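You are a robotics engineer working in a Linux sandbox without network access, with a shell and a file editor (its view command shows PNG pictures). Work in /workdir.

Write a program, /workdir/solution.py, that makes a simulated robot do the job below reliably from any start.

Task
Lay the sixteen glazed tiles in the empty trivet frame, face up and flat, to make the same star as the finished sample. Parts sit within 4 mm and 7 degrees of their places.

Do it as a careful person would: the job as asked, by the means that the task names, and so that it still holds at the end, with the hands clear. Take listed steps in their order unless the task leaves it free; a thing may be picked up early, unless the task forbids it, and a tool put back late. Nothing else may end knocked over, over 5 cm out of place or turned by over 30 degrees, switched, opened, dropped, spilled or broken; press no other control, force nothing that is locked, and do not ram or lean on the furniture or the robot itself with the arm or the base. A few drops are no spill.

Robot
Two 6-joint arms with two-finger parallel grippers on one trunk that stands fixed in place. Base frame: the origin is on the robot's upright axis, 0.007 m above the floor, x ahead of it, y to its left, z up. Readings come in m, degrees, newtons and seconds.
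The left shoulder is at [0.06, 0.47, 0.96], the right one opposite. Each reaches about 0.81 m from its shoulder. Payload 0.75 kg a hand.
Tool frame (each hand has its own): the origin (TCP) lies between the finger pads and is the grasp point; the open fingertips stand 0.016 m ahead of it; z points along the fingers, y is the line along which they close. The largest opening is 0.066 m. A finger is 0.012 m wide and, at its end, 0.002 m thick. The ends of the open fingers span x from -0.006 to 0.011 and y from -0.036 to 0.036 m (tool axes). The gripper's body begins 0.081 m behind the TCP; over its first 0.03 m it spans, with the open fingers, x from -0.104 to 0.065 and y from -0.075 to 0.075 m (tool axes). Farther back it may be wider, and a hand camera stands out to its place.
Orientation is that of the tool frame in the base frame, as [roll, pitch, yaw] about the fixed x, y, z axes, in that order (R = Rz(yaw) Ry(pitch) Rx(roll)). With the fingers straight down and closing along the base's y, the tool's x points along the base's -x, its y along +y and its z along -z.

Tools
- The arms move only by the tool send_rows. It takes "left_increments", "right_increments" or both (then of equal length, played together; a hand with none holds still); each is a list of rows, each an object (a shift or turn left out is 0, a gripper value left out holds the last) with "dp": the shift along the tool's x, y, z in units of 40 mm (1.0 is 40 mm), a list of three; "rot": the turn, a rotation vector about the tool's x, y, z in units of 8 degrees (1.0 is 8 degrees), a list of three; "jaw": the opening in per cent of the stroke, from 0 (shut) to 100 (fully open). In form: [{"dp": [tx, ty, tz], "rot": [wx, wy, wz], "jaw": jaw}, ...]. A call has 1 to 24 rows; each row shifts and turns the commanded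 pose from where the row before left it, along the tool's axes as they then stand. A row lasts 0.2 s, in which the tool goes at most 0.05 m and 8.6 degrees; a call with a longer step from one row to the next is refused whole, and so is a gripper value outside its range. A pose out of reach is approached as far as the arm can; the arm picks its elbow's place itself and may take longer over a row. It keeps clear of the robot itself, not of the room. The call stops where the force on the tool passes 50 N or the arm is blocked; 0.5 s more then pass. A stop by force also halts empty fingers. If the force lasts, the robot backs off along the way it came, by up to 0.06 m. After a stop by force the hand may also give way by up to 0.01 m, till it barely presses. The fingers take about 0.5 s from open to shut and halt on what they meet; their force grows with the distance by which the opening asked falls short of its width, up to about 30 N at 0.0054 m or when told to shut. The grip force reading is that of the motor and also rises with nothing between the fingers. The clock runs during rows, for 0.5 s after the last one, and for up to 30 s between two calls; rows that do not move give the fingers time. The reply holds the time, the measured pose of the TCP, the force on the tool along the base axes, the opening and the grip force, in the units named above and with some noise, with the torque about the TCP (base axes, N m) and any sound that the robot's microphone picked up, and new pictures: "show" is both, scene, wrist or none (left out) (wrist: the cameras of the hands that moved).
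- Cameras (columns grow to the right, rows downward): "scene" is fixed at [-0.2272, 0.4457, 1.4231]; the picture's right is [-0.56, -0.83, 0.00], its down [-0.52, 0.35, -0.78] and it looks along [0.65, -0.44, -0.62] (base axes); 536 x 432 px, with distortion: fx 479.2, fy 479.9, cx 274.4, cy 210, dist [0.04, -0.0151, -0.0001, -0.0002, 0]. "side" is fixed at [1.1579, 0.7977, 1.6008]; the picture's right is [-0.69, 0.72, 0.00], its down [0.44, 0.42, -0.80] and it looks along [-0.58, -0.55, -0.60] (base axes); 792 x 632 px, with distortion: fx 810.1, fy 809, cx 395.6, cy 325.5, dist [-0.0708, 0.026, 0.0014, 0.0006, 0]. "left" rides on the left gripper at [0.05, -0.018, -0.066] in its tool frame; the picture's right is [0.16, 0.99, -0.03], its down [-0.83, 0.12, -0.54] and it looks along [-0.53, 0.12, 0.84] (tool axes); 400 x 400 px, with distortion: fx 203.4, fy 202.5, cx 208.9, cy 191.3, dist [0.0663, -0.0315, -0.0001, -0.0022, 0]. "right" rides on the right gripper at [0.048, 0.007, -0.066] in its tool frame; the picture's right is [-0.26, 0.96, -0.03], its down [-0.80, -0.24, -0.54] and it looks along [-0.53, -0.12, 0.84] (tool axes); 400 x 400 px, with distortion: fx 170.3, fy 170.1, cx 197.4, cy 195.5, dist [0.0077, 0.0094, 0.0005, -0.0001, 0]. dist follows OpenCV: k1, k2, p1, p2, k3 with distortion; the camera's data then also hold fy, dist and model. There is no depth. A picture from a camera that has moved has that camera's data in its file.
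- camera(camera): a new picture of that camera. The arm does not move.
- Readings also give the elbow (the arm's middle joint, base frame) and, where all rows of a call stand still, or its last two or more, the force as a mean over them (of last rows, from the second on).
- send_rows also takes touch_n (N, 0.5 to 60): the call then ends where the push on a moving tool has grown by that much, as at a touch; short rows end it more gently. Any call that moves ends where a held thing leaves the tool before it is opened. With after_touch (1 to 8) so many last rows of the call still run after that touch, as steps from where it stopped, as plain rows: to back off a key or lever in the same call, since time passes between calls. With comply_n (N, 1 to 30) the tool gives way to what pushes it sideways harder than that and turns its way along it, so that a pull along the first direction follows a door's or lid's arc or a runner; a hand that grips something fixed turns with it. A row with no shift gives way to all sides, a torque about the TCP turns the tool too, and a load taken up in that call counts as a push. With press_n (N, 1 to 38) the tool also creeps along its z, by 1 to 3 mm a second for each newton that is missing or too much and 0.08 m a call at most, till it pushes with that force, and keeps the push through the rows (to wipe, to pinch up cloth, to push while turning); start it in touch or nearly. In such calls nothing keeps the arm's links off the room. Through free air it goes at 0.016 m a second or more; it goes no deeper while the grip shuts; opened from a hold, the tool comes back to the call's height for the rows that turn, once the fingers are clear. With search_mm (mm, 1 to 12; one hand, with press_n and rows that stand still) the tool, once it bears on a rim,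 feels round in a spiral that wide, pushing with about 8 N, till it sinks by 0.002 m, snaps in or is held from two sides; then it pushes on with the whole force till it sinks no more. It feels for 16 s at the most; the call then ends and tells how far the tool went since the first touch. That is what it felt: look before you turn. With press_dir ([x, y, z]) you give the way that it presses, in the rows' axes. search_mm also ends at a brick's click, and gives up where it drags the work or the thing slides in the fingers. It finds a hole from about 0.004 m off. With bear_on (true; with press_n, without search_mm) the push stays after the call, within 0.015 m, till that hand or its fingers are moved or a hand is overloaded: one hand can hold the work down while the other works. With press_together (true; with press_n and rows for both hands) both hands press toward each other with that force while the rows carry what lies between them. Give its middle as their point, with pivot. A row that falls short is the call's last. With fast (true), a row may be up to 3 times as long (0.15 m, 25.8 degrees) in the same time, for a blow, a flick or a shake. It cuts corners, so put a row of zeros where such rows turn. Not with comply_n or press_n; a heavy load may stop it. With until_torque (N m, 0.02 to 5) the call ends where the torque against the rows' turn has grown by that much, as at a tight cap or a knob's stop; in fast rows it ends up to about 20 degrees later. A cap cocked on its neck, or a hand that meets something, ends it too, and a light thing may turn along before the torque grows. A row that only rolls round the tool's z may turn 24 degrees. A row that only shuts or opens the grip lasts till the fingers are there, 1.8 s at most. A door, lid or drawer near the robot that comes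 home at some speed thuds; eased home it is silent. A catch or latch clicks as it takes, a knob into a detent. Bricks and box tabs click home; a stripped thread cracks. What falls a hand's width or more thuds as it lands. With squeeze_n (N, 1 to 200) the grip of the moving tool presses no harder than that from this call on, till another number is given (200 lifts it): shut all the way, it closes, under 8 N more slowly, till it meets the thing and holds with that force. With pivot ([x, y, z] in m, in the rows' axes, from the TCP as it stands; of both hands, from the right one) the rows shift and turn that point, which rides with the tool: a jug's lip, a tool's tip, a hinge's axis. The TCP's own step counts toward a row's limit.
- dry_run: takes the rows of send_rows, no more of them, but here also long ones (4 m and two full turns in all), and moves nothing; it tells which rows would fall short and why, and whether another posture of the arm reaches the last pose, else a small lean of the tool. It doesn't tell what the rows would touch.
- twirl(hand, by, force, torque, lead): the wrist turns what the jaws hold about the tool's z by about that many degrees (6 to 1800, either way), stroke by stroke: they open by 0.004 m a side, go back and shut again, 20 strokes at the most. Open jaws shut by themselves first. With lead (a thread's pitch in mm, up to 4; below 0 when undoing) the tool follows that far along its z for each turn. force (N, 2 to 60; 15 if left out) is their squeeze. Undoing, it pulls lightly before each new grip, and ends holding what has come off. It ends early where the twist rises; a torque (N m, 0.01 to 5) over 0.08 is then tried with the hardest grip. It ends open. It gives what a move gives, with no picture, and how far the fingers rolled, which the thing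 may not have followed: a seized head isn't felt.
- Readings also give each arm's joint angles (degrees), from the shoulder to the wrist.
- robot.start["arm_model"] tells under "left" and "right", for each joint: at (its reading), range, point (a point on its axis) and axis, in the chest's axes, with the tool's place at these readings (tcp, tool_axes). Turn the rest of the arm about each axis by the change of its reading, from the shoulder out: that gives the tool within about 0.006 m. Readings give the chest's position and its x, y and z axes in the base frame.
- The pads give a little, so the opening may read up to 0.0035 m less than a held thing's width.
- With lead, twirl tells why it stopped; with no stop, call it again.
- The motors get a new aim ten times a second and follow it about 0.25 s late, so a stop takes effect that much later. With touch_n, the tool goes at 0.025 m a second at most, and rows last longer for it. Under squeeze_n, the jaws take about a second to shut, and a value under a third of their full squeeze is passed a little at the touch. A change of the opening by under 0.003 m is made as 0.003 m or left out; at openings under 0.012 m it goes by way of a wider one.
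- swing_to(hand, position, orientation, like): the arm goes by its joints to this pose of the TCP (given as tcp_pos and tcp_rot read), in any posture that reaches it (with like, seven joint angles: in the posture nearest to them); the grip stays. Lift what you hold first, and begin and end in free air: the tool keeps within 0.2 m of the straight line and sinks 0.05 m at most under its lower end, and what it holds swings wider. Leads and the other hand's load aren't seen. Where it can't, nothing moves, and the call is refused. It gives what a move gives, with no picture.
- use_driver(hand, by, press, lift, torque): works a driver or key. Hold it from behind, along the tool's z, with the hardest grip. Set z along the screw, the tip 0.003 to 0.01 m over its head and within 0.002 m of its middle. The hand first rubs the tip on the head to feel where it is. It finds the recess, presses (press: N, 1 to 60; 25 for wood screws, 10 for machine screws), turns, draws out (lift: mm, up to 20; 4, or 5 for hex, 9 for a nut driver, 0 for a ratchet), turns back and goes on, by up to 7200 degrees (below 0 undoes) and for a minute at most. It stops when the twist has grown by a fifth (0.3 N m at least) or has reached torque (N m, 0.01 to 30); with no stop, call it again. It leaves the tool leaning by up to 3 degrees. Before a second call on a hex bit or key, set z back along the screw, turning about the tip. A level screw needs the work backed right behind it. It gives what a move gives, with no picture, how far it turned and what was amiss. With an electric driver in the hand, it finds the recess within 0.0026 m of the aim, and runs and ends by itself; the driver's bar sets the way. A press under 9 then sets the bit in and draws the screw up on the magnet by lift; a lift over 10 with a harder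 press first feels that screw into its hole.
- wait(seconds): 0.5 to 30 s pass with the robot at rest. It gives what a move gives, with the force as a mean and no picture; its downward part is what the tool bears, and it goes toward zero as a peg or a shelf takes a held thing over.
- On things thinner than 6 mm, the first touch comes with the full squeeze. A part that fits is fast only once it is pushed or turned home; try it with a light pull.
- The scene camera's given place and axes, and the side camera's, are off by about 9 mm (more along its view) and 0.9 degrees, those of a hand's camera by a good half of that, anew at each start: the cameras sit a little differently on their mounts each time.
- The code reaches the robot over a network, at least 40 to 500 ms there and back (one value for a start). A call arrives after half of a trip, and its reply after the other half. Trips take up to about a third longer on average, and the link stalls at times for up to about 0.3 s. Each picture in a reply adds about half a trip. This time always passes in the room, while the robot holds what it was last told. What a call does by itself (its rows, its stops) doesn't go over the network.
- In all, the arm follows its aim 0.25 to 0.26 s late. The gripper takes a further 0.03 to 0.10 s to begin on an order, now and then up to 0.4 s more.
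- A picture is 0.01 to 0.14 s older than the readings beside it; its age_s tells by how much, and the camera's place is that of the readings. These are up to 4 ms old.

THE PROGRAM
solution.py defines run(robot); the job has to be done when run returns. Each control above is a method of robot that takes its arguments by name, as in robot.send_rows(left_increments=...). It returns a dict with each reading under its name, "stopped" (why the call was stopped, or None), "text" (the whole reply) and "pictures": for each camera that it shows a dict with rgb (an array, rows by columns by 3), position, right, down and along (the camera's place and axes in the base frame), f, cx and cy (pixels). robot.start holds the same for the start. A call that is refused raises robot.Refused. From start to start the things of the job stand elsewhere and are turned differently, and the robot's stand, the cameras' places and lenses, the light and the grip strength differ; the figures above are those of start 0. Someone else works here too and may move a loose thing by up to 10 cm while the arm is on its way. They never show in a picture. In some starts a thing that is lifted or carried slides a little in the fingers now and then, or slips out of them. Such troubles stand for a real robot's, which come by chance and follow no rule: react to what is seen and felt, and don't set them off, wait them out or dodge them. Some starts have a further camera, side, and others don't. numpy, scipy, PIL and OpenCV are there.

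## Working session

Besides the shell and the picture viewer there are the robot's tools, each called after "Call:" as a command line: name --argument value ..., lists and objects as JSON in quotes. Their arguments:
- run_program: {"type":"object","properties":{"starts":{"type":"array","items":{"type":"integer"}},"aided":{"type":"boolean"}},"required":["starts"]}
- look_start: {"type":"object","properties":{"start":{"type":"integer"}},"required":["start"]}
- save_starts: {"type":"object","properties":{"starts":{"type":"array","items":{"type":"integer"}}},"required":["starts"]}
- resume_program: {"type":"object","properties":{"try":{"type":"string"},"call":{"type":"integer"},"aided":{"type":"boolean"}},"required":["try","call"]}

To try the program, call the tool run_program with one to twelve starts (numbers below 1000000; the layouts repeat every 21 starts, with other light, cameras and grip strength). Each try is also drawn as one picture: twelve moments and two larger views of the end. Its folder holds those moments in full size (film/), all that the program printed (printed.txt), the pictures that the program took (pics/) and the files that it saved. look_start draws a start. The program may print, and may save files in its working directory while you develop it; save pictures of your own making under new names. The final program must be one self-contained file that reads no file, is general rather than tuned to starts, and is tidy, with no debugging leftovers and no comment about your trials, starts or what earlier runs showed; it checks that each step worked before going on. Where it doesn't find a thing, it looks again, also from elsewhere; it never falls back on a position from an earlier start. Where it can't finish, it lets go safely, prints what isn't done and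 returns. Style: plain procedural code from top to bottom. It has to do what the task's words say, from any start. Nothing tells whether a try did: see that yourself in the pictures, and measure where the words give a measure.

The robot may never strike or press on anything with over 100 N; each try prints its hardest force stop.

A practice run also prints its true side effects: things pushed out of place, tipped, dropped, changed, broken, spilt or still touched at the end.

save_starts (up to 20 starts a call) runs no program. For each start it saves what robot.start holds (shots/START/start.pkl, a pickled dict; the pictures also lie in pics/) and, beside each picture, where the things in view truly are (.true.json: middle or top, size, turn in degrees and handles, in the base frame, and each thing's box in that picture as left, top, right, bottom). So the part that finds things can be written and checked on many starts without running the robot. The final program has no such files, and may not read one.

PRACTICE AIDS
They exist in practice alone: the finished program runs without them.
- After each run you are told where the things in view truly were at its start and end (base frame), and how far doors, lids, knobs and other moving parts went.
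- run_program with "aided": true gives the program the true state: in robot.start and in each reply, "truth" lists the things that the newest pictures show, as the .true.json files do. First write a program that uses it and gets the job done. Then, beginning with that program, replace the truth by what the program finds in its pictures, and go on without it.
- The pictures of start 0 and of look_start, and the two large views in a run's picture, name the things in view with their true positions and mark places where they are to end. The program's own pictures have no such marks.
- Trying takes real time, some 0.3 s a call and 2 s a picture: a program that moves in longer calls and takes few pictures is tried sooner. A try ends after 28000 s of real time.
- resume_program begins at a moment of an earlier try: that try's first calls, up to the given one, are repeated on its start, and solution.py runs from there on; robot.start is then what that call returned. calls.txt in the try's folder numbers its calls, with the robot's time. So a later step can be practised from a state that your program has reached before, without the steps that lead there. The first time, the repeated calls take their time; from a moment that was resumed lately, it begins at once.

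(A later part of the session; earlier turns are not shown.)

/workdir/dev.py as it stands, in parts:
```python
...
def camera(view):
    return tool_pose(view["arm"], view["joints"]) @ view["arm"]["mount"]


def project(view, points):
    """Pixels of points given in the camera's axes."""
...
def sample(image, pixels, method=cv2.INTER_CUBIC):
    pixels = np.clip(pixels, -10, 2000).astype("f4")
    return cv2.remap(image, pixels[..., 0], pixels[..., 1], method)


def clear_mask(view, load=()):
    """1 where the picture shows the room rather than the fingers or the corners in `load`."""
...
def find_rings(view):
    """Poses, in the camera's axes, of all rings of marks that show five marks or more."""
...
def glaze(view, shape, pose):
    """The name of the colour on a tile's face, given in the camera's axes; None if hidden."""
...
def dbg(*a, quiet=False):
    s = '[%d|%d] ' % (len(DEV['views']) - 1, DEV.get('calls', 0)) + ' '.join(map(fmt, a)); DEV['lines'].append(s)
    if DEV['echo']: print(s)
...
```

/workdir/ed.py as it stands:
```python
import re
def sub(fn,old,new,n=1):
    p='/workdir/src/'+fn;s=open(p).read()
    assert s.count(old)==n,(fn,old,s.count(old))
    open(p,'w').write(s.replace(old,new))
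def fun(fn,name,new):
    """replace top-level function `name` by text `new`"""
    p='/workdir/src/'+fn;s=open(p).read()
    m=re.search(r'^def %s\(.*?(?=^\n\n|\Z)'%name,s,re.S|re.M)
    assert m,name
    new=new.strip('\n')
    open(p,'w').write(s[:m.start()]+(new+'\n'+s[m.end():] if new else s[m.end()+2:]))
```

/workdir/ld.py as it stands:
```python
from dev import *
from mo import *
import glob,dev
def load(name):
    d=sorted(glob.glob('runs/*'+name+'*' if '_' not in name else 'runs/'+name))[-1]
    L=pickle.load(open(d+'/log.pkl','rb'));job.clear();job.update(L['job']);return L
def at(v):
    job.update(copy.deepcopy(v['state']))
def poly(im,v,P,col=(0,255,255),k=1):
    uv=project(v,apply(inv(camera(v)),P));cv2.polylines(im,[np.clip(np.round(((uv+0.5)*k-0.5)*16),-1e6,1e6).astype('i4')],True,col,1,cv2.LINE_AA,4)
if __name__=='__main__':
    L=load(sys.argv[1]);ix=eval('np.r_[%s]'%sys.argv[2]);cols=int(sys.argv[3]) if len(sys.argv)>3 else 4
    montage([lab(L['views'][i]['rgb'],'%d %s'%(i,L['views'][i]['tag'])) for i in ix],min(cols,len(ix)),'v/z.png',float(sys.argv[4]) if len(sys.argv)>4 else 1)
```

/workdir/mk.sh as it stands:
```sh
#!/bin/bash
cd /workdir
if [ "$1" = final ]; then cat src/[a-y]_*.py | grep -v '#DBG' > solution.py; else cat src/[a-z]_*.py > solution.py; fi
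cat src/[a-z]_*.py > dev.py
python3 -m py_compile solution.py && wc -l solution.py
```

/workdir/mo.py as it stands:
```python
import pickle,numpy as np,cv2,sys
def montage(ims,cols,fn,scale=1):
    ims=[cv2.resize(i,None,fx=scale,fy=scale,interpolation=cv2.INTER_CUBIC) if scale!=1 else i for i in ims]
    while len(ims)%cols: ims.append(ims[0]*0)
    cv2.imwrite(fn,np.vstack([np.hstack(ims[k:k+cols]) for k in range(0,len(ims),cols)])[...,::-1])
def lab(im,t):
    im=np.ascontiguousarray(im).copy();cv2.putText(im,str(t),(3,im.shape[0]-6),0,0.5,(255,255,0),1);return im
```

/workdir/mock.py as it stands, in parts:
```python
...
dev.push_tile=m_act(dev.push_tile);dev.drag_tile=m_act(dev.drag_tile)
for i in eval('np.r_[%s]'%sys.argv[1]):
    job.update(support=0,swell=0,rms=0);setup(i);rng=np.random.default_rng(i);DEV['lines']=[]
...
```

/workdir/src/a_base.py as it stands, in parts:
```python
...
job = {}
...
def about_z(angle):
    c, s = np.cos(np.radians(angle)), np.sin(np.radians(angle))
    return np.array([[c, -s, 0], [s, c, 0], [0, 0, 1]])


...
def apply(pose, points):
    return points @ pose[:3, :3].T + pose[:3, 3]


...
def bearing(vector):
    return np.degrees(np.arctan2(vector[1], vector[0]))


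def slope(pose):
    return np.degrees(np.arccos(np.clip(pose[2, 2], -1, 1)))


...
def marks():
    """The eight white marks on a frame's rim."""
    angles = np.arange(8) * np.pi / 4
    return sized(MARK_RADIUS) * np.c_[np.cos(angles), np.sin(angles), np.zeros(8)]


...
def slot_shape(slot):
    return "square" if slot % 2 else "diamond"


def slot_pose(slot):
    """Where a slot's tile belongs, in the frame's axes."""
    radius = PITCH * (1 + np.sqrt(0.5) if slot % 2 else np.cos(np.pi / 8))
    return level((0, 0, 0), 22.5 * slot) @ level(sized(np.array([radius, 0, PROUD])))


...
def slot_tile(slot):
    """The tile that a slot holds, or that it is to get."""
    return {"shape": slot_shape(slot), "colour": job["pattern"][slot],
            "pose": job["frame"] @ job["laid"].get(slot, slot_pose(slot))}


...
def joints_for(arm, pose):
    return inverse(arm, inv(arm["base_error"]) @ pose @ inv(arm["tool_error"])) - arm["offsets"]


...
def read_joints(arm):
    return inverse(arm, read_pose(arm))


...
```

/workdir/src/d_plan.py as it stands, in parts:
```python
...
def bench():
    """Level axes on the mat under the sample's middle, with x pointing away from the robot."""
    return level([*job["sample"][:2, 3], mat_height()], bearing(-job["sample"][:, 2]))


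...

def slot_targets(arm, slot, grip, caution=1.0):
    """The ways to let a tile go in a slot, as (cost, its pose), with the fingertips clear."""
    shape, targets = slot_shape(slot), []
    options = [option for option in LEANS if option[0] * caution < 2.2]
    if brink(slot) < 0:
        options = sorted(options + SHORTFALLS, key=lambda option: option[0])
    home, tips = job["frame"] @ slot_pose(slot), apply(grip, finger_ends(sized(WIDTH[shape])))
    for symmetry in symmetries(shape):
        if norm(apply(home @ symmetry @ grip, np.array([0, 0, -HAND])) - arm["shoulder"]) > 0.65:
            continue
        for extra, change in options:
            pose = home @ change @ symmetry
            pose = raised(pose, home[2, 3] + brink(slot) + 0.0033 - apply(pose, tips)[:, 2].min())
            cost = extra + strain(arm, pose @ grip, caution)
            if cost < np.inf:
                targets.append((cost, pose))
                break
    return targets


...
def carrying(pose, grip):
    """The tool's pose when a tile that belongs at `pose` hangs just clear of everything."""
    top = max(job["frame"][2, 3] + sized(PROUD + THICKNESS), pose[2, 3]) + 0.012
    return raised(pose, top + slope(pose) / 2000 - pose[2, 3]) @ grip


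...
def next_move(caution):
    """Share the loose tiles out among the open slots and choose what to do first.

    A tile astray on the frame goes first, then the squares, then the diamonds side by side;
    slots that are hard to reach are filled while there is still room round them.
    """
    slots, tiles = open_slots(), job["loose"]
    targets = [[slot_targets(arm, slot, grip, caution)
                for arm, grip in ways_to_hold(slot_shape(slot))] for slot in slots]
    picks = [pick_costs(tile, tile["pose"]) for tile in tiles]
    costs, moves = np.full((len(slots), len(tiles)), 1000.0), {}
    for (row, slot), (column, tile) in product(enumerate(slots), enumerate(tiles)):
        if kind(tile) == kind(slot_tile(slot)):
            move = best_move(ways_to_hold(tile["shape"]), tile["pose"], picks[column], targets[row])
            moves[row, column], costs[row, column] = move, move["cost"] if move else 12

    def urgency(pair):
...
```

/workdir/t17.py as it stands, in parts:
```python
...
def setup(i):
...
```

```bash
cd /workdir && grep -B12 -A3 -E "FAILED|BLOCKED" v/mock25.txt | cut -c1-150| head -60; echo; grep -B6 -A3 FAILED v/mock37.txt| cut -c1-150; echo; grep -E "MOVE|DRAG|SOME" v/mock26.txt | tail -12; python3 - <<'E'
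from t17 import *
for i in range(21):
    setup(i);B=inv(bench());f=apply(B,job['frame'][:3,3])
    P=np.array([apply(B,t['pose'][:3,3])-f for t in job['loose']])
    d=[min(norm((t['pose'][:3,3]-a['shoulder'])[:2]) for a in job['arms']) for t in job['loose']]
    print(i,job['frame'][:2,3],'%.0f'%bearing(bench()[:,0]),P[:,:2].min(0),P[:,:2].max(0),'far %.3f'%max(d),'slot %.3f'%max(min(norm((slot_tile(s)['pose'][:3,3]-a['shoulder'])[:2]) for a in job['arms']) for s in range(16)))
E
```

```text
[-1|0]   tile [ 0.06  0.48 -0.05  0.03  0.03  0.63] 0 0 0
[-1|0]   lowered [ 0.1  -0.01  0.25] 0
[-1|0]   shut 38.00 39.20 30
[-1|0]   lowered [0.19 0.17 0.37] 1
[-1|0]   in [ 0.01  0.05  5.15  0.3  -1.56 90.03] lean 2 5.73
[-1|0]   laid 3:0.1,0.8,0.7
[-1|0] MOVE right ('square', 'red') slot 1 cost 1.09 tilt 38.00
[-1|0]   tile [ 0.05 -0.59  0.03  0.04  0.01  0.66] 0 0 0
[-1|0]   lowered [-0.    0.01 -0.34] 0
[-1|0]   shut 38.00 39.20 30
[-1|0]   lowered [-0.11  0.48  0.87] 0
[-1|0]   in [-0.8   0.98  7.25  4.74 -1.6   0.03] lean 0 9.54
[-1|0]   BLOCKED
[-1|0]   lowered [ 0.05  0.16 -0.01] 0
[-1|0]   in [-0.28  0.44  5.92 -0.88 -1.11  0.11] lean 0 6.45
[-1|0]   laid 1:0.1,0.5,0.0 3:1.0,1.1,-0.1
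--
[-1|0]   laid 1:-0.0,0.3,0.1 2:0.4,0.4,-0.5 3:0.8,0.1,0.4 5:0.7,0.7,0.1 7:0.5,0.4,-0.1 9:0.7,-0.0,1.0 11:-0.1,0.1,0.8 13:0.6,-0.6,-0.5 15:0.4,-0.1,-0.
[-1|0] MOVE left ('diamond', 'blue') slot 0 cost 0.33 tilt 18.00
[-1|0] SOMEONE [0.33 0.34]
[-1|0]   not there 0
[-1|0] TRACK ('diamond', 'blue') [0.36 0.32 0.76]
[-1|0]   laid 1:0.1,0.1,-0.1 2:0.2,0.2,-0.0 3:0.6,0.2,0.3 5:0.5,0.8,0.1 7:0.3,0.1,-0.2 9:0.6,0.0,0.1 11:0.1,0.5,-0.0 13:0.6,-0.8,-0.4 15:0.1,-0.3,-0.2
[-1|0]   laid 1:0.1,-0.5,-0.2 2:1.0,-0.1,-0.0 3:0.4,0.7,-0.0 5:-0.0,0.3,-0.3 7:0.3,0.8,-0.2 9:-0.1,-0.0,0.6 11:-0.3,0.6,0.3 13:1.0,-0.3,-1.0 15:1.0,-0
[-1|0]   laid 1:-0.1,-0.1,-0.0 2:-0.0,0.0,-0.2 3:0.0,0.3,0.0 5:0.6,0.6,-0.2 7:-0.2,0.3,-0.1 9:0.6,0.7,0.6 11:0.5,0.4,0.3 13:0.5,-0.5,-0.2 15:0.4,-0.8,
[-1|0] MOVE left ('diamond', 'blue') slot 0 cost 0.32 tilt 18.00
[-1|0]   tile [-0.33  0.43 -0.06 -0.06 -0.09  0.28] 0 0 0
[-1|0]   lowered [-0.82  0.26 -0.18] 0
[-1|0]   shut 26.10 27.30 30
[-1|0]   FAILED 0.03
[-1|0]   lowered [ 0.22 -0.34  0.21] 0
[-1|0]   set down -3.79 [-0.14  0.26]
[-1|0]   laid 1:0.1,-0.2,-0.8 2:0.1,0.7,-0.1 3:0.3,0.8,0.1 5:0.3,1.1,0.0 7:0.4,0.5,-0.4 9:1.1,-0.1,0.1 11:0.3,0.3,0.6 13:0.5,-1.4,-0.9 15:0.4,-0.5,-0.
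[-1|0] MOVE left ('diamond', 'blue') slot 0 cost 0.75 tilt 34.00
[-1|0]   tile [ 0.49  0.46 -0.02  0.09  0.11  0.27] 0 0 0
[-1|0]   lowered [-0.11 -0.82  0.28] 1
[-1|0]   shut 26.10 27.30 30
[-1|0]   lowered [-0.39  0.13  0.2 ] 0
[-1|0]   in [ 0.02 -0.44  9.46 -1.35  1.13  0.4 ] lean 0 10.16
[-1|0]   laid 0:0.5,-0.9,-0.1 1:0.3,-0.2,-0.0 2:0.4,-0.1,-0.2 3:0.8,0.1,-0.6 5:0.6,0.9,-0.2 7:-0.1,-0.0,-0.9 9:0.2,0.1,0.8 11:-0.9,0.2,0.2 13:0.6,0.1,
[-1|0] MOVE right ('diamond', 'white') slot 14 cost 2.86 tilt 34.00
[-1|0]   tile [ 0.03 -0.1   0.05  0.06  0.03  0.22] 0 0 0
[-1|0]   lowered [ 0.07 -0.12  0.1 ] 0
[-1|0]   shut 26.10 27.30 30
[-1|0]   FAILED 0.03
[-1|0]   lowered [-0.17 -0.43 -0.38] 0
[-1|0]   set down -4.38 [ 0.16 -0.25]
[-1|0]   laid 0:-0.2,-1.3,0.6 1:0.3,0.7,0.1 2:0.5,-0.1,0.1 3:0.7,-0.0,0.1 5:0.5,0.3,0.4 7:-0.4,0.2,-0.3 9:0.1,0.2,0.4 11:-0.2,0.7,-0.1 13:0.5,-0.4,-0.

[-1|0] MOVE left ('square', 'green') slot 15 cost 3.59 tilt 34.00
[-1|0]   tile [ 0.05  0.11 -0.01 -0.05  0.   -0.11] 0 0 0
[-1|0]   lowered [ 0.41 -0.13  0.4 ] 0
[-1|0]   shut 39.30 40.50 30
[-1|0]   FAILED 0.04
[-1|0]   lowered [ 0.11 -0.01  0.34] 0
[-1|0]   set down -3.66 [0.14 0.28]
[-1|0]   laid 

[-1|0] DRAG left ('diamond', 'blue') 1.00 tilt 24.00 [-30.64  25.71   0.  ]
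[-1|0] SOMEONE [0.62 0.07]
[-1|0] DRAG left ('diamond', 'blue') 1.31 tilt 30.00 [-37.59  13.68   0.  ]
[-1|0] MOVE left ('diamond', 'blue') slot None cost 1.58 tilt 30.00
[-1|0] MOVE right ('diamond', 'blue') slot 4 cost 0.76 tilt 18.00
[-1|0] DRAG left ('diamond', 'blue') 2.73 tilt 42.00 [-15.32  12.86   0.  ]
[-1|0] SOMEONE [0.72 0.1 ]
[-1|0] MOVE left ('diamond', 'blue') slot 8 cost 0.48 tilt 24.00
[-1|0] MOVE right ('diamond', 'white') slot 2 cost 0.38 tilt 24.00
[-1|0] MOVE right ('diamond', 'blue') slot 0 cost 0.39 tilt 12.00
[-1|0] MOVE right ('diamond', 'white') slot 10 cost 0.33 tilt 18.00
[-1|0] MOVE right ('diamond', 'white') slot 14 cost 0.29 tilt 12.00
0 [0.48 0.09] 6 [-0.11 -0.26] [0.15 0.28] far 0.686 slot 0.636
1 [0.47 0.09] 0 [-0.09 -0.26] [0.17 0.28] far 0.663 slot 0.633
2 [ 0.51 -0.01] 4 [-0.12 -0.26] [0.18 0.31] far 0.690 slot 0.693
3 [ 0.46 -0.06] -5 [-0.12 -0.28] [0.16 0.3 ] far 0.643 slot 0.640
4 [0.47 0.08] 10 [-0.12 -0.3 ] [0.17 0.28] far 0.691 slot 0.631
5 [ 0.49 -0.06] -12 [-0.1  -0.27] [0.15 0.27] far 0.720 slot 0.664
6 [ 0.5  -0.03] -10 [-0.09 -0.28] [0.18 0.27] far 0.723 slot 0.677
7 [0.46 0.  ] -18 [-0.11 -0.27] [0.18 0.29] far 0.688 slot 0.649
8 [0.5  0.09] 0 [-0.14 -0.29] [0.14 0.27] far 0.704 slot 0.650
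9 [ 0.47 -0.04] -10 [-0.09 -0.27] [0.19 0.27] far 0.703 slot 0.661
10 [ 0.5  -0.01] -7 [-0.1 -0.3] [0.18 0.27] far 0.690 slot 0.670
11 [0.55 0.02] 5 [-0.13 -0.28] [0.15 0.3 ] far 0.703 slot 0.714
12 [ 0.54 -0.04] -13 [-0.14 -0.29] [0.12 0.25] far 0.721 slot 0.715
13 [ 0.47 -0.06] -2 [-0.14 -0.27] [0.21 0.3 ] far 0.714 slot 0.648
14 [0.52 0.01] -12 [-0.13 -0.29] [0.14 0.26] far 0.685 slot 0.702
15 [0.52 0.07] 8 [-0.13 -0.26] [0.15 0.3 ] far 0.721 slot 0.683
16 [0.53 0.01] 10 [-0.15 -0.28] [0.18 0.3 ] far 0.664 slot 0.712
17 [0.49 0.05] -6 [-0.11 -0.27] [0.17 0.26] far 0.653 slot 0.661
18 [ 0.47 -0.05] -12 [-0.11 -0.26] [0.16 0.28] far 0.711 slot 0.651
19 [0.5  0.04] -1 [-0.11 -0.27] [0.16 0.28] far 0.664 slot 0.680
20 [0.46 0.01] 3 [-0.12 -0.26] [0.17 0.32] far 0.636 slot 0.652
```

```bash
cd /workdir && python3 - <<'E'
s=open('mock.py').read()
s=s.replace("for i in eval(","""old_nt=dev.nearest_target
def nt(arm,grip,targets):
    o=old_nt(arm,grip,targets)
    if o is None: dbg('NOTARGET',read_joints(arm),[(round(c,1),joints_for(arm,carrying(p,grip))) for c,p in targets[:3]])
    return o
dev.nearest_target=nt
for i in eval(""")
open('mock.py','w').write(s)
E
export OMP_NUM_THREADS=1; python3 mock.py 25 & python3 mock.py 37; wait; grep -h NOTARGET v/mock25.txt v/mock37.txt
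```

```text
25 4 ok 536 MOVE=19 FAILED=2 BLOCKED=1 PUSH=4 DRAG=1 SOMEONE=2 16s
37 16 ok 509 MOVE=18 FAILED=1 PUSH=6 SOMEONE=1 16s
[-1|0] NOTARGET [ 27.36  22.6  117.43   2.31  57.98 -10.29] [(np.float64(2.2), array([  46.46,   45.9 ,   72.81,   -2.96,   42.55, -172.26]))]
[-1|0] NOTARGET [ 15.4   58.42  50.03  32.3   59.97 102.54] [(np.float64(2.4), array([  51.31,   46.79,   73.76,  -11.29,   24.59, -172.48]))]
[-1|0] NOTARGET [  19.81   48.43   73.01  -28.99   28.76 -136.45] [(np.float64(2.6), array([ 46.13,  60.91,  48.49,   5.25,  33.23, 172.79]))]
```

```bash
cd /workdir && cat > e.py <<'E'
from ed import *
sub('d_plan.py','''def slot_targets(arm, slot, grip, caution=1.0):''','''def slot_targets(arm, slot, grip, caution, thorough=True):''')
sub('d_plan.py','''                targets.append((cost, pose))
                break
''','''                targets.append((cost, pose))
                if not thorough:
                    break
''')
sub('d_plan.py','''slot_targets(arm, slot, grip, caution)
                for''','''slot_targets(arm, slot, grip, caution, thorough=False)
                for''')
E
python3 e.py && ./mk.sh; export OMP_NUM_THREADS=1; nohup python3 mock.py 25,37,42:150 > o1.txt 2>&1 &
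```

```text
1611 solution.py
```

Call:
run_program --starts '[4,15,5]'

```text
start 4: the program ran to its end; ended at 1279 s after 1015 calls; force stops 0; side effects: none; picture: runs/018_start4/film.png
truly, at the start (base frame, m): empty trivet frame middle [0.468, 0.082, 0.758], turned -60.0 degrees; green square tile middle [0.549, -0.097, 0.756], turned -15.0 degrees; red square tile middle [0.543, 0.338, 0.756], turned 118.0 degrees; green square tile middle [0.377, 0.226, 0.756], turned -136.0 degrees; yellow square tile middle [0.602, 0.329, 0.756], turned -51.0 degrees; green square tile middle [0.624, -0.07, 0.756], turned 167.0 degrees; red square tile middle [0.392, -0.213, 0.756], turned -97.0 degrees; green square tile middle [0.472, -0.196, 0.756], turned 139.0 degrees; yellow square tile middle [0.427, 0.354, 0.756], turned -112.0 degrees; blue diamond tile middle [0.466, 0.225, 0.756], turned 180.0 degrees; white diamond tile middle [0.568, -0.206, 0.756], turned 2.0 degrees; blue diamond tile middle [0.601, 0.242, 0.756], turned -52.0 degrees; white diamond tile middle [0.46, -0.115, 0.756], turned -84.0 degrees; blue diamond tile middle [0.365, 0.316, 0.756], turned 124.0 degrees; white diamond tile middle [0.63, -0.172, 0.756], turned 102.0 degrees; blue diamond tile middle [0.533, 0.283, 0.756], turned -30.0 degrees
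truly, at the end (base frame, m): empty trivet frame middle [0.468, 0.082, 0.758], turned -60.0 degrees; green square tile middle [0.428, 0.028, 0.764], turned -37.0 degrees; red square tile middle [0.536, 0.091, 0.764], turned 5.0 degrees; green square tile middle [0.51, 0.138, 0.764], turned 53.0 degrees; yellow square tile middle [0.459, 0.151, 0.764], turned -172.0 degrees; green square tile middle [0.523, 0.04, 0.764], turned 143.0 degrees; red square tile middle [0.399, 0.073, 0.764], turned 7.0 degrees; green square tile middle [0.413, 0.123, 0.764], turned 142.0 degrees; yellow square tile middle [0.478, 0.014, 0.764], turned 98.0 degrees; blue diamond tile middle [0.435, 0.064, 0.764], turned 30.0 degrees; white diamond tile middle [0.477, 0.118, 0.764], turned 75.0 degrees; blue diamond tile middle [0.486, 0.05, 0.764], turned -60.0 degrees; white diamond tile middle [0.459, 0.047, 0.764], turned -105.0 degrees; blue diamond tile middle [0.499, 0.1, 0.764], turned 31.0 degrees; white diamond tile middle [0.503, 0.071, 0.764], turned -15.0 degrees; blue diamond tile middle [0.449, 0.114, 0.764], turned -60.0 degrees
All sixteen tiles are laid.
real 1275 s, cpu 32 s, 115 views

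start 15: the program ran to its end; ended at 1603 s after 1310 calls; force stops 0; side effects: none; picture: runs/018_start15/film.png
truly, at the start (base frame, m): empty trivet frame middle [0.521, 0.069, 0.757], turned -60.0 degrees; green square tile middle [0.43, -0.197, 0.755], turned 154.0 degrees; red square tile middle [0.467, 0.352, 0.755], turned 28.0 degrees; green square tile middle [0.561, 0.342, 0.755], turned -141.0 degrees; yellow square tile middle [0.393, 0.226, 0.755], turned -137.0 degrees; green square tile middle [0.577, -0.089, 0.755], turned 121.0 degrees; red square tile middle [0.529, -0.192, 0.755], turned 164.0 degrees; green square tile middle [0.619, 0.354, 0.755], turned 35.0 degrees; yellow square tile middle [0.671, -0.087, 0.755], turned -17.0 degrees; blue diamond tile middle [0.389, 0.356, 0.755], turned -93.0 degrees; white diamond tile middle [0.61, -0.185, 0.755], turned -29.0 degrees; blue diamond tile middle [0.472, 0.276, 0.755], turned 148.0 degrees; white diamond tile middle [0.519, -0.104, 0.755], turned -130.0 degrees; blue diamond tile middle [0.701, -0.148, 0.755], turned 5.0 degrees; white diamond tile middle [0.645, 0.251, 0.755], turned 71.0 degrees; blue diamond tile middle [0.585, 0.242, 0.755], turned 157.0 degrees
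truly, at the end (base frame, m): empty trivet frame middle [0.521, 0.069, 0.757], turned -60.0 degrees; green square tile middle [0.578, 0.025, 0.763], turned 143.0 degrees; red square tile middle [0.594, 0.079, 0.763], turned 99.0 degrees; green square tile middle [0.564, 0.127, 0.763], turned -127.0 degrees; yellow square tile middle [0.511, 0.142, 0.763], turned -82.0 degrees; green square tile middle [0.475, 0.01, 0.763], turned 142.0 degrees; red square tile middle [0.449, 0.06, 0.763], turned -83.0 degrees; green square tile middle [0.462, 0.113, 0.763], turned 52.0 degrees; yellow square tile middle [0.53, -0.004, 0.763], turned -172.0 degrees; blue diamond tile middle [0.539, 0.034, 0.763], turned 120.0 degrees; white diamond tile middle [0.482, 0.079, 0.763], turned -16.0 degrees; blue diamond tile middle [0.554, 0.089, 0.763], turned 30.0 degrees; white diamond tile middle [0.51, 0.03, 0.763], turned -105.0 degrees; blue diamond tile middle [0.486, 0.05, 0.763], turned 29.0 degrees; white diamond tile middle [0.558, 0.059, 0.763], turned -14.0 degrees; blue diamond tile middle [0.5, 0.103, 0.763], turned 120.0 degrees
All sixteen tiles are laid.
real 1545 s, cpu 50 s, 148 views

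start 5: the program ran to its end; ended at 3018 s after 2751 calls; force stops 0; side effects: none; picture: runs/018_start5/film.png
truly, at the start (base frame, m): empty trivet frame middle [0.49, -0.063, 0.752], turned -68.0 degrees; green square tile middle [0.506, -0.24, 0.75], turned 155.0 degrees; red square tile middle [0.682, 0.164, 0.75], turned 160.0 degrees; green square tile middle [0.448, 0.115, 0.75], turned 55.0 degrees; yellow square tile middle [0.6, -0.274, 0.75], turned -168.0 degrees; green square tile middle [0.411, -0.299, 0.75], turned 102.0 degrees; red square tile middle [0.533, 0.197, 0.75], turned -114.0 degrees; green square tile middle [0.341, -0.309, 0.75], turned -97.0 degrees; yellow square tile middle [0.61, 0.161, 0.75], turned -132.0 degrees; blue diamond tile middle [0.464, 0.221, 0.75], turned 68.0 degrees; white diamond tile middle [0.469, -0.327, 0.75], turned 6.0 degrees; blue diamond tile middle [0.673, 0.092, 0.75], turned 154.0 degrees; white diamond tile middle [0.45, -0.232, 0.75], turned 81.0 degrees; blue diamond tile middle [0.555, -0.335, 0.75], turned -128.0 degrees; white diamond tile middle [0.53, 0.12, 0.75], turned -99.0 degrees; blue diamond tile middle [0.589, 0.09, 0.75], turned -130.0 degrees
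truly, at the end (base frame, m): empty trivet frame middle [0.49, -0.063, 0.752], turned -68.0 degrees; green square tile middle [0.541, -0.011, 0.758], turned -135.0 degrees; red square tile middle [0.564, -0.062, 0.758], turned 0.0 degrees; green square tile middle [0.297, -0.013, 0.741], turned -15.0 degrees; yellow square tile middle [0.6, -0.274, 0.75], turned -168.0 degrees; green square tile middle [0.411, -0.299, 0.75], turned 102.0 degrees; red square tile middle [0.533, 0.197, 0.75], turned -114.0 degrees; green square tile middle [0.341, -0.309, 0.75], turned -97.0 degrees; yellow square tile middle [0.49, 0.01, 0.758], turned -180.0 degrees; blue diamond tile middle [0.464, 0.221, 0.75], turned 68.0 degrees; white diamond tile middle [0.469, -0.327, 0.75], turned 6.0 degrees; blue diamond tile middle [0.673, 0.092, 0.75], turned 154.0 degrees; white diamond tile middle [0.45, -0.232, 0.75], turned 81.0 degrees; blue diamond tile middle [0.555, -0.335, 0.75], turned -128.0 degrees; white diamond tile middle [0.53, 0.12, 0.75], turned -99.0 degrees; blue diamond tile middle [0.589, 0.09, 0.75], turned -130.0 degrees
Not done, with 3 of the sixteen tiles laid: too many moves have failed.
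real 2786 s, cpu 176 s, 364 views
```

```bash
cd /workdir && cat > ev.sh <<'E'
#!/bin/bash
# events of a run
for r in "$@"; do echo "== $r"; grep -vE "  frame|  tile|  laid|mount|calib|sample|  shut|lowered|  held 0 .* (1\.00|0\.9.) |pushed|SEAT" runs/$r/dbg.txt | sed -E "s/\('//; s/', '/ /; s/'\)//; s/  +/ /g; s/\|[0-9]+\]/]/" | cut -c1-${W:-130}; done
E
chmod +x ev.sh; ./ev.sh 018_start5 | head -50; grep -vE " ok " o1.txt; grep -c " ok " o1.txt; grep FAILED o1.txt
```

```text
== 018_start5
[21] Counter({diamond white: 4, ('diamond', 'blue'): 4, ('square', 'green'): 4, ('square', 'red'): 2, ('square', 'yellow'): 2})
[21] SEARCH Counter({diamond blue: 2, ('square', 'blue'): 1})
[24] stray 43 [ 0.92 31.76 66.58 10.39 27.15] [ 0.92 93.75 65.34 11.88 34.27] [ 0.86 83.2 65.68 10.16 -0.9 ]
[24] TRACK diamond blue [0.67 0.1 0.77]
[27] stray 43 [ 0.73 60.37 54.49 -20.25 36.55] [ 0.68 65.48 54.63 -19.31 41.31] [ 0.68 84.1 53.9 -21.18 30.92]
[30] stray 32 [ 0.62 60.63 42.67 -28.13 75.96] [ 0.56 6.41 41.64 7.42 8.51]
[30] TRACK diamond blue [ 0.43 -0.28 0.82]
[33] stray 27 [ 0.83 81.54 56.48 -32.97 5.96] [ 0.82 80.94 56.47 -32.96 6.08] [ 0.81 81.65 56.58 -32.98 4.93]
[33] MOVE right square green slot 3 cost 16.31 tilt 38.00
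[37] in [ 0.76 0.45 5.96 0.32 0.37 89.58] lean 0 6.19
[38] MOVE left square red slot None cost 3.80 tilt 42.00
[40] set down -4.15 [-0.19 0.05]
[41] TRACK square red [ 0.3 -0.01 0.75]
[44] stray 19 [ 0.98 0.62 29.48 -1.07 2.9 ] [ 0.98 0.75 29.48 -1.07 2.8 ] [ 0.98 3.73 29.48 -1.08 2.72]
[44] MOVE left square yellow slot 5 cost 0.71 tilt 30.00
[45] not there 0.75
[45] TRACK square yellow [0.61 0.17 0.76]
[48] stray 22 [ 0.96 9.66 60.67 17.02 19.46] [ 0.95 10.37 60.67 17.02 19.46] [ 0.95 10.28 60.67 17.02 19.52]
[48] MOVE left square yellow slot 5 cost 0.97 tilt 30.00
[51] held 0 [ 0.63 0.3 -0.71 -2.61 3.71 -0.29] 0.89 -0.71 0.28
[52] in [ 0.03 0.57 2.47 2.97 2.49 -178.45] lean 2 3.46
[53] PUSH left square yellow 5 0.24 tilt 18.00 [ 0.96 -0.96 0. 0. 0. -1.57]
[54] PUSH left square yellow 5 0.24 tilt 18.00 [ 0.97 -0.97 0. 0. 0. -1.47]
[55] PUSH left square yellow 5 0.24 tilt 18.00 [ 0.91 -0.91 0. 0. 0. -1.35]
[56] MOVE right square red slot 1 cost 0.55 tilt 24.00
[60] in [ 0.49 0.3 5.29 -0.48 0.1 -90.3 ] lean 0 5.47
[61] MOVE left square blue slot None cost 0.84 tilt 12.00
[63] held 0 [-0.3 0.34 -0.08 -3.07 0.2 -0.38] 0.79 -0.17 0.57
[63] set down -4.56 [-0.19 0.05]
[64] TRACK square blue [ 0.3 -0.01 0.75]
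[67] stray 2
[67] SEARCH Counter({square blue: 1})
[70] MOVE right square blue slot 15 cost 0.45 tilt 24.00
[71] not there 0.30
[71] TRACK square blue [ 0.3 -0.01 0.76]
[74] stray 2 [ 1. 1.01 29.78 -1.02 3.7 ] [ 0.88 7.81 29.78 -1.02 2.69]
[74] MOVE right square blue slot 15 cost 0.50 tilt 24.00
[75] not there 1.00
[75] TRACK square blue [ 0.3 -0.01 0.75]
[78] stray 0
[78] SEARCH Counter({square blue: 1})
[81] MOVE right square blue slot 15 cost 0.45 tilt 24.00
[82] not there 0.42
[82] TRACK square blue [ 0.3 -0.01 0.76]
[85] stray 4 [ 1. 3.97 29.77 -1.04 4.45] [ 1. 2.51 29.78 -1.04 4.39] [ 0.88 18.59 29.78 -1. -0.11]
[85] MOVE right square blue slot 15 cost 0.50 tilt 24.00
[86] not there 1.00
[86] TRACK square blue [ 0.3 -0.01 0.75]
[89] stray 0
75 12 STUCK the remaining tiles cannot be found or reached [array([0.79, 0.2 ])] 470 MOVE=17 PUSH=5 DRAG=1 SOMEONE=1 41s
96 12 STUCK the remaining tiles cannot be found or reached [array([0.77, 0.2 ])] 582 MOVE=24 PUSH=4 DRAG=1 SOMEONE=5 55s
131 5 STUCK the remaining tiles cannot be found or reached [array([0.75, 0.16])] 526 MOVE=19 PUSH=4 DRAG=2 SOMEONE=3 45s
107
25 4 ok 497 MOVE=18 FAILED=1 BLOCKED=1 PUSH=3 DRAG=1 SOMEONE=1 15s
63 0 ok 545 MOVE=17 FAILED=1 PUSH=10 16s
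71 8 ok 584 MOVE=21 FAILED=1 BLOCKED=1 PUSH=4 DRAG=2 22s
79 16 ok 508 MOVE=19 FAILED=1 PUSH=4 DRAG=1 SOMEONE=2 18s
88 4 ok 478 MOVE=17 FAILED=1 PUSH=4 DRAG=2 16s
```

```bash
cd /workdir && grep -E "sample|calib|mount" runs/018_start5/dbg.txt | cut -c1-400; python3 ld.py 018_start5 '21,22,25,38,41,45,64,71' 4
```

```text
[10|52] mount left [-1.92 -0.61 -4.2 ] 1.00 0.12 0.11
[20|103] mount right [-0.32  4.82  2.7 ] 1.00 -0.29 0.12
[20|103] calib [491.51 -56.8  761.65] 2.77 [ 0.12  2.52 -0.06 -0.15  0.15  0.08 -2.   -0.2  -0.28  3.56  2.62 -2.55 -0.42  0.31 -0.41  0.05 -0.11  0.03] [-0.1  -2.53  0.09  0.06 -0.13 -0.01 -0.26  0.29 -0.43  3.39 -1.71 -1.4  -0.98  0.23  0.04  0.06 -0.02 -0.01] 8:0.07 6:0.11 6:0.10 6:0.17 5:0.08 4:0.16 7:0.14 5:0.11 4:0.11 2:0.10 8:0.08 7:0.18 8:0.10 7:0.21 7:0.09 7:0.15 7:0.14 8:0.08 8:0.08 5:0.
[21|114] sample [ 0.27 -0.06  0.12] [-0.8   0.19  0.57] ['white', 'red', 'blue', 'green', 'blue', 'yellow', 'blue', 'green', 'blue', 'red', 'blue', 'green', 'white', 'yellow', 'blue', 'blue']
```

View /workdir/v/z.png

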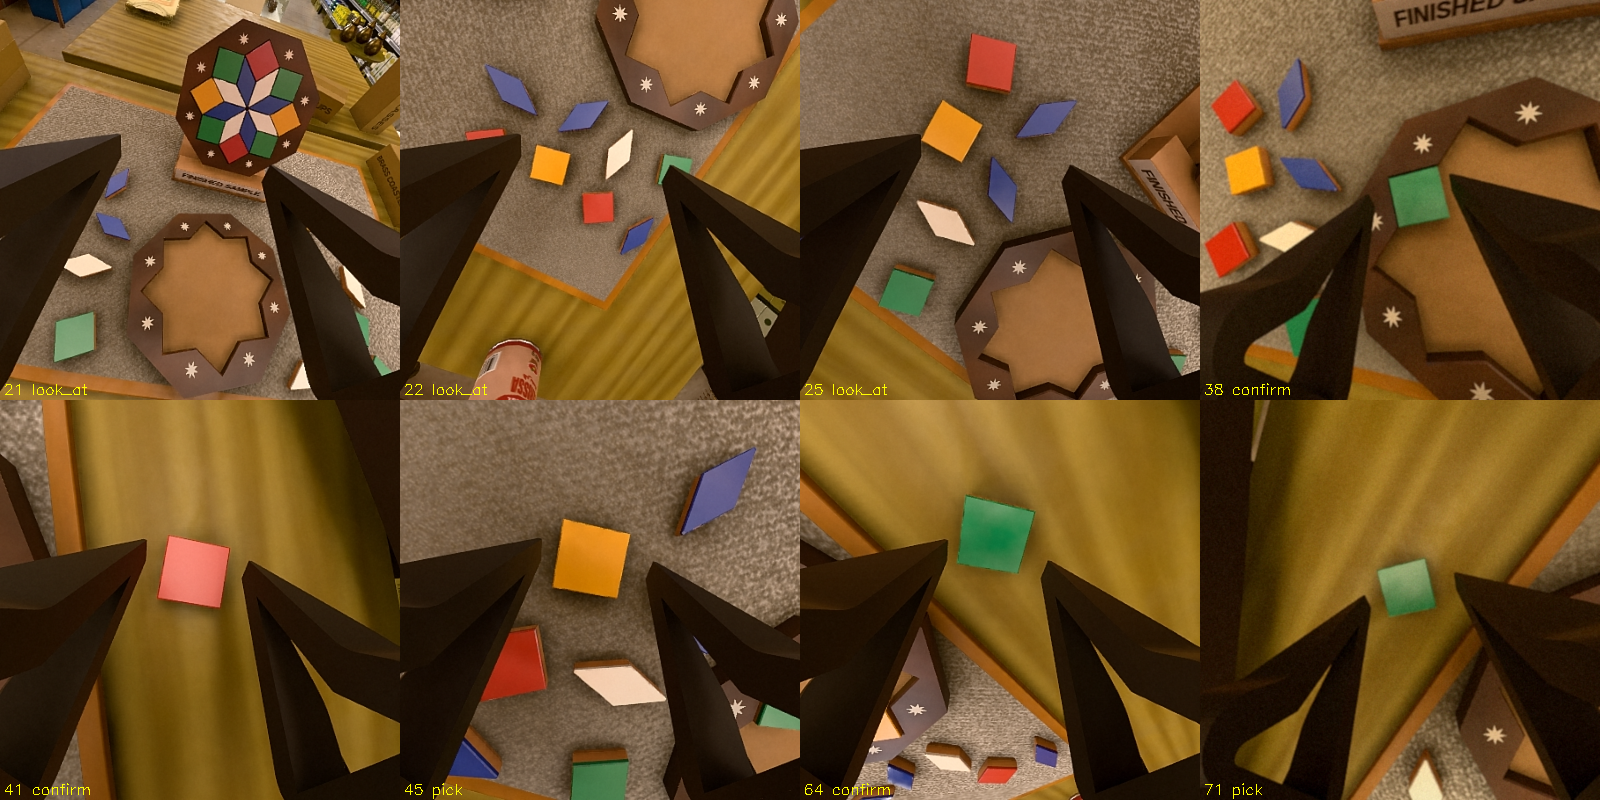

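```bash
cd /workdir && cat > t34.py <<'E'
from ld import *
L=load(sys.argv[1])
for a in job['arms']: print(a['name'],a['grey']**(1/2.2)*255)
ring = np.vstack([1.45 * marks() @ about_z(angle) for angle in range(0, 45, 3)])
for i in eval('np.r_[%s]'%sys.argv[2]):
    v=L['views'][i];P=inv(camera(v))@job['frame']
    def med(pts):
        px=project(v,apply(P,pts))[None];seen=sample(clear_mask(v),px,cv2.INTER_NEAREST)>0
        return np.median(sample(cv2.blur(v['rgb'],(3,3)),px)[seen],0) if seen.any() else np.ones(3)
    m=med(ring);k=med(marks());mean=v['rgb'].reshape(-1,3).mean(0)
    print(i,v['arm']['name'][0],'mat',m,(m/m[1])[::2],'mark',k,(k/k[1])[::2],'mean',mean.round(),(mean/mean[1])[::2])
v=L['views'][21]
for ring in find_rings(v):
    if slope(camera(v)@ring)>16:
        for s in range(16): print(s,glaze(v,slot_shape(s),ring@slot_pose(s)),np.array(job['hsv']),sample(v['rgb'],project(v,(ring@slot_pose(s))[:3,3])[None,None])[0,0])
E
OMP_NUM_THREADS=1 python3 t34.py 018_start5 0:26,38,45,64
```

```text
left [149. 113.  52.]
right [142. 111.  69.]
0 l mat [135. 107.  72.] [1.26 0.67] mark [232.5 199.  170. ] [1.17 0.85] mean [97. 71. 42.] [1.36 0.59]
1 l mat [144. 113.  74.] [1.27 0.65] mark [237.5 202.  171. ] [1.18 0.85] mean [102.  76.  43.] [1.35 0.57]
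2 l mat [147. 109.  74.] [1.35 0.68] mark [236.  198.5 166. ] [1.19 0.84] mean [114.  84.  46.] [1.37 0.55]
3 l mat [153. 112.  50.] [1.37 0.45] mark [250. 213. 180.] [1.17 0.85] mean [104.  73.  37.] [1.41 0.5 ]
4 l mat [131. 104.  66.] [1.26 0.63] mark [225.5 191.  159.5] [1.18 0.84] mean [100.  73.  41.] [1.38 0.56]
5 l mat [139.5 113.5  54. ] [1.23 0.48] mark [232. 199. 172.] [1.17 0.86] mean [115.  81.  42.] [1.41 0.52]
6 l mat [143. 107.  48.] [1.34 0.45] mark [223.5 188.  156.5] [1.19 0.83] mean [104.  73.  34.] [1.42 0.47]
7 l mat [140. 108.  74.] [1.3  0.69] mark [246. 208. 173.] [1.18 0.83] mean [121.  89.  53.] [1.35 0.59]
8 l mat [165. 128.  79.] [1.29 0.62] mark [255. 227. 197.] [1.12 0.87] mean [128.  94.  51.] [1.36 0.54]
9 l mat [152.5 121.5  80. ] [1.26 0.66] mark [254.  220.5 189.5] [1.15 0.86] mean [120.  87.  47.] [1.38 0.54]
10 l mat [147. 112.  60.] [1.31 0.54] mark [230.  201.  175.5] [1.14 0.87] mean [102.  73.  35.] [1.4  0.49]
11 r mat [160. 128.  75.] [1.25 0.59] mark [255.  228.5 174.5] [1.12 0.76] mean [123.  89.  42.] [1.38 0.48]
12 r mat [137.  105.5  60.5] [1.3  0.57] mark [237. 199. 148.] [1.19 0.74] mean [117.  84.  42.] [1.39 0.5 ]
13 r mat [144.  107.   50.5] [1.35 0.47] mark [236.5 196.5 144.5] [1.2  0.74] mean [105.  75.  37.] [1.4  0.49]
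14 r mat [140.  109.5  64.5] [1.28 0.59] mark [246. 207. 157.] [1.19 0.76] mean [115.  85.  44.] [1.35 0.52]
15 r mat [134.  104.5  49. ] [1.28 0.47] mark [230. 192. 144.] [1.2  0.75] mean [112.  82.  40.] [1.36 0.49]
16 r mat [124.  97.  56.] [1.28 0.58] mark [239. 199. 149.] [1.2  0.75] mean [108.  78.  37.] [1.38 0.47]
17 r mat [130. 103.  61.] [1.26 0.59] mark [236. 199. 152.] [1.19 0.76] mean [113.  82.  40.] [1.39 0.49]
18 r mat [153.  118.5  70. ] [1.29 0.59] mark [255.  219.5 167.5] [1.16 0.76] mean [123.  90.  44.] [1.37 0.48]
19 r mat [155. 112.  71.] [1.38 0.63] mark [246.  210.  160.5] [1.17 0.76] mean [116.  86.  44.] [1.35 0.51]
20 r mat [141. 108.  56.] [1.31 0.52] mark [242. 205. 156.] [1.18 0.76] mean [108.  80.  41.] [1.35 0.51]
21 l mat [127. 103.  75.] [1.23 0.73] mark [233.  201.  173.5] [1.16 0.86] mean [111.  83.  50.] [1.34 0.6 ]
22 l mat [140. 112.  76.] [1.25 0.68] mark [239. 206. 178.] [1.16 0.86] mean [115.  84.  45.] [1.37 0.54]
23 l mat [142. 113.  78.] [1.26 0.69] mark [243. 212. 185.] [1.15 0.87] mean [117.  85.  45.] [1.38 0.54]
24 l mat [151. 120.  69.] [1.26 0.57] mark [245.  212.5 185. ] [1.15 0.87] mean [111.  80.  39.] [1.39 0.49]
25 l mat [108.  86.  48.] [1.26 0.56] mark [207.  177.5 152.5] [1.17 0.86] mean [102.  75.  48.] [1.36 0.64]
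38 r mat [122.  90.  59.] [1.36 0.66] mark [216.  177.5 127. ] [1.22 0.72] mean [99. 70. 38.] [1.42 0.54]
45 l mat [117.  97.  73.] [1.21 0.75] mark [28. 14.  1.] [2.   0.07] mean [98. 75. 52.] [1.32 0.69]
64 l mat [132.  89.  58.] [1.48 0.65] mark [234.5 206.5 186. ] [1.14 0.9 ] mean [109.  81.  34.] [1.34 0.42]
0 blue [224.75   0.33   3.26] [216 173 147]
1 yellow [30.39  0.95  1.95] [202 116  19]
2 blue [238.65   0.98   3.  ] [45 47 87]
3 green [159.9    0.92   0.58] [36 86 32]
4 blue [225.17   0.33   3.26] [214 172 145]
5 red [352.75   0.92   1.14] [158  37  26]
6 blue [238.82   0.97   3.16] [52 47 87]
7 green [184.76   0.84   0.75] [58 97 45]
8 white [221.15   0.29   3.26] [220 177 151]
9 yellow [27.79  0.85  2.15] [212 122  31]
10 blue [238.4    0.96   3.26] [59 56 92]
11 blue [205.64   0.83   1.26] [ 76 105  60]
12 white [223.05   0.29   3.26] [220 176 149]
13 red [323.1    0.82   1.25] [166  60  52]
14 blue [238.44   0.95   3.26] [63 58 91]
15 green [179.21   0.84   0.64] [54 91 43]
```

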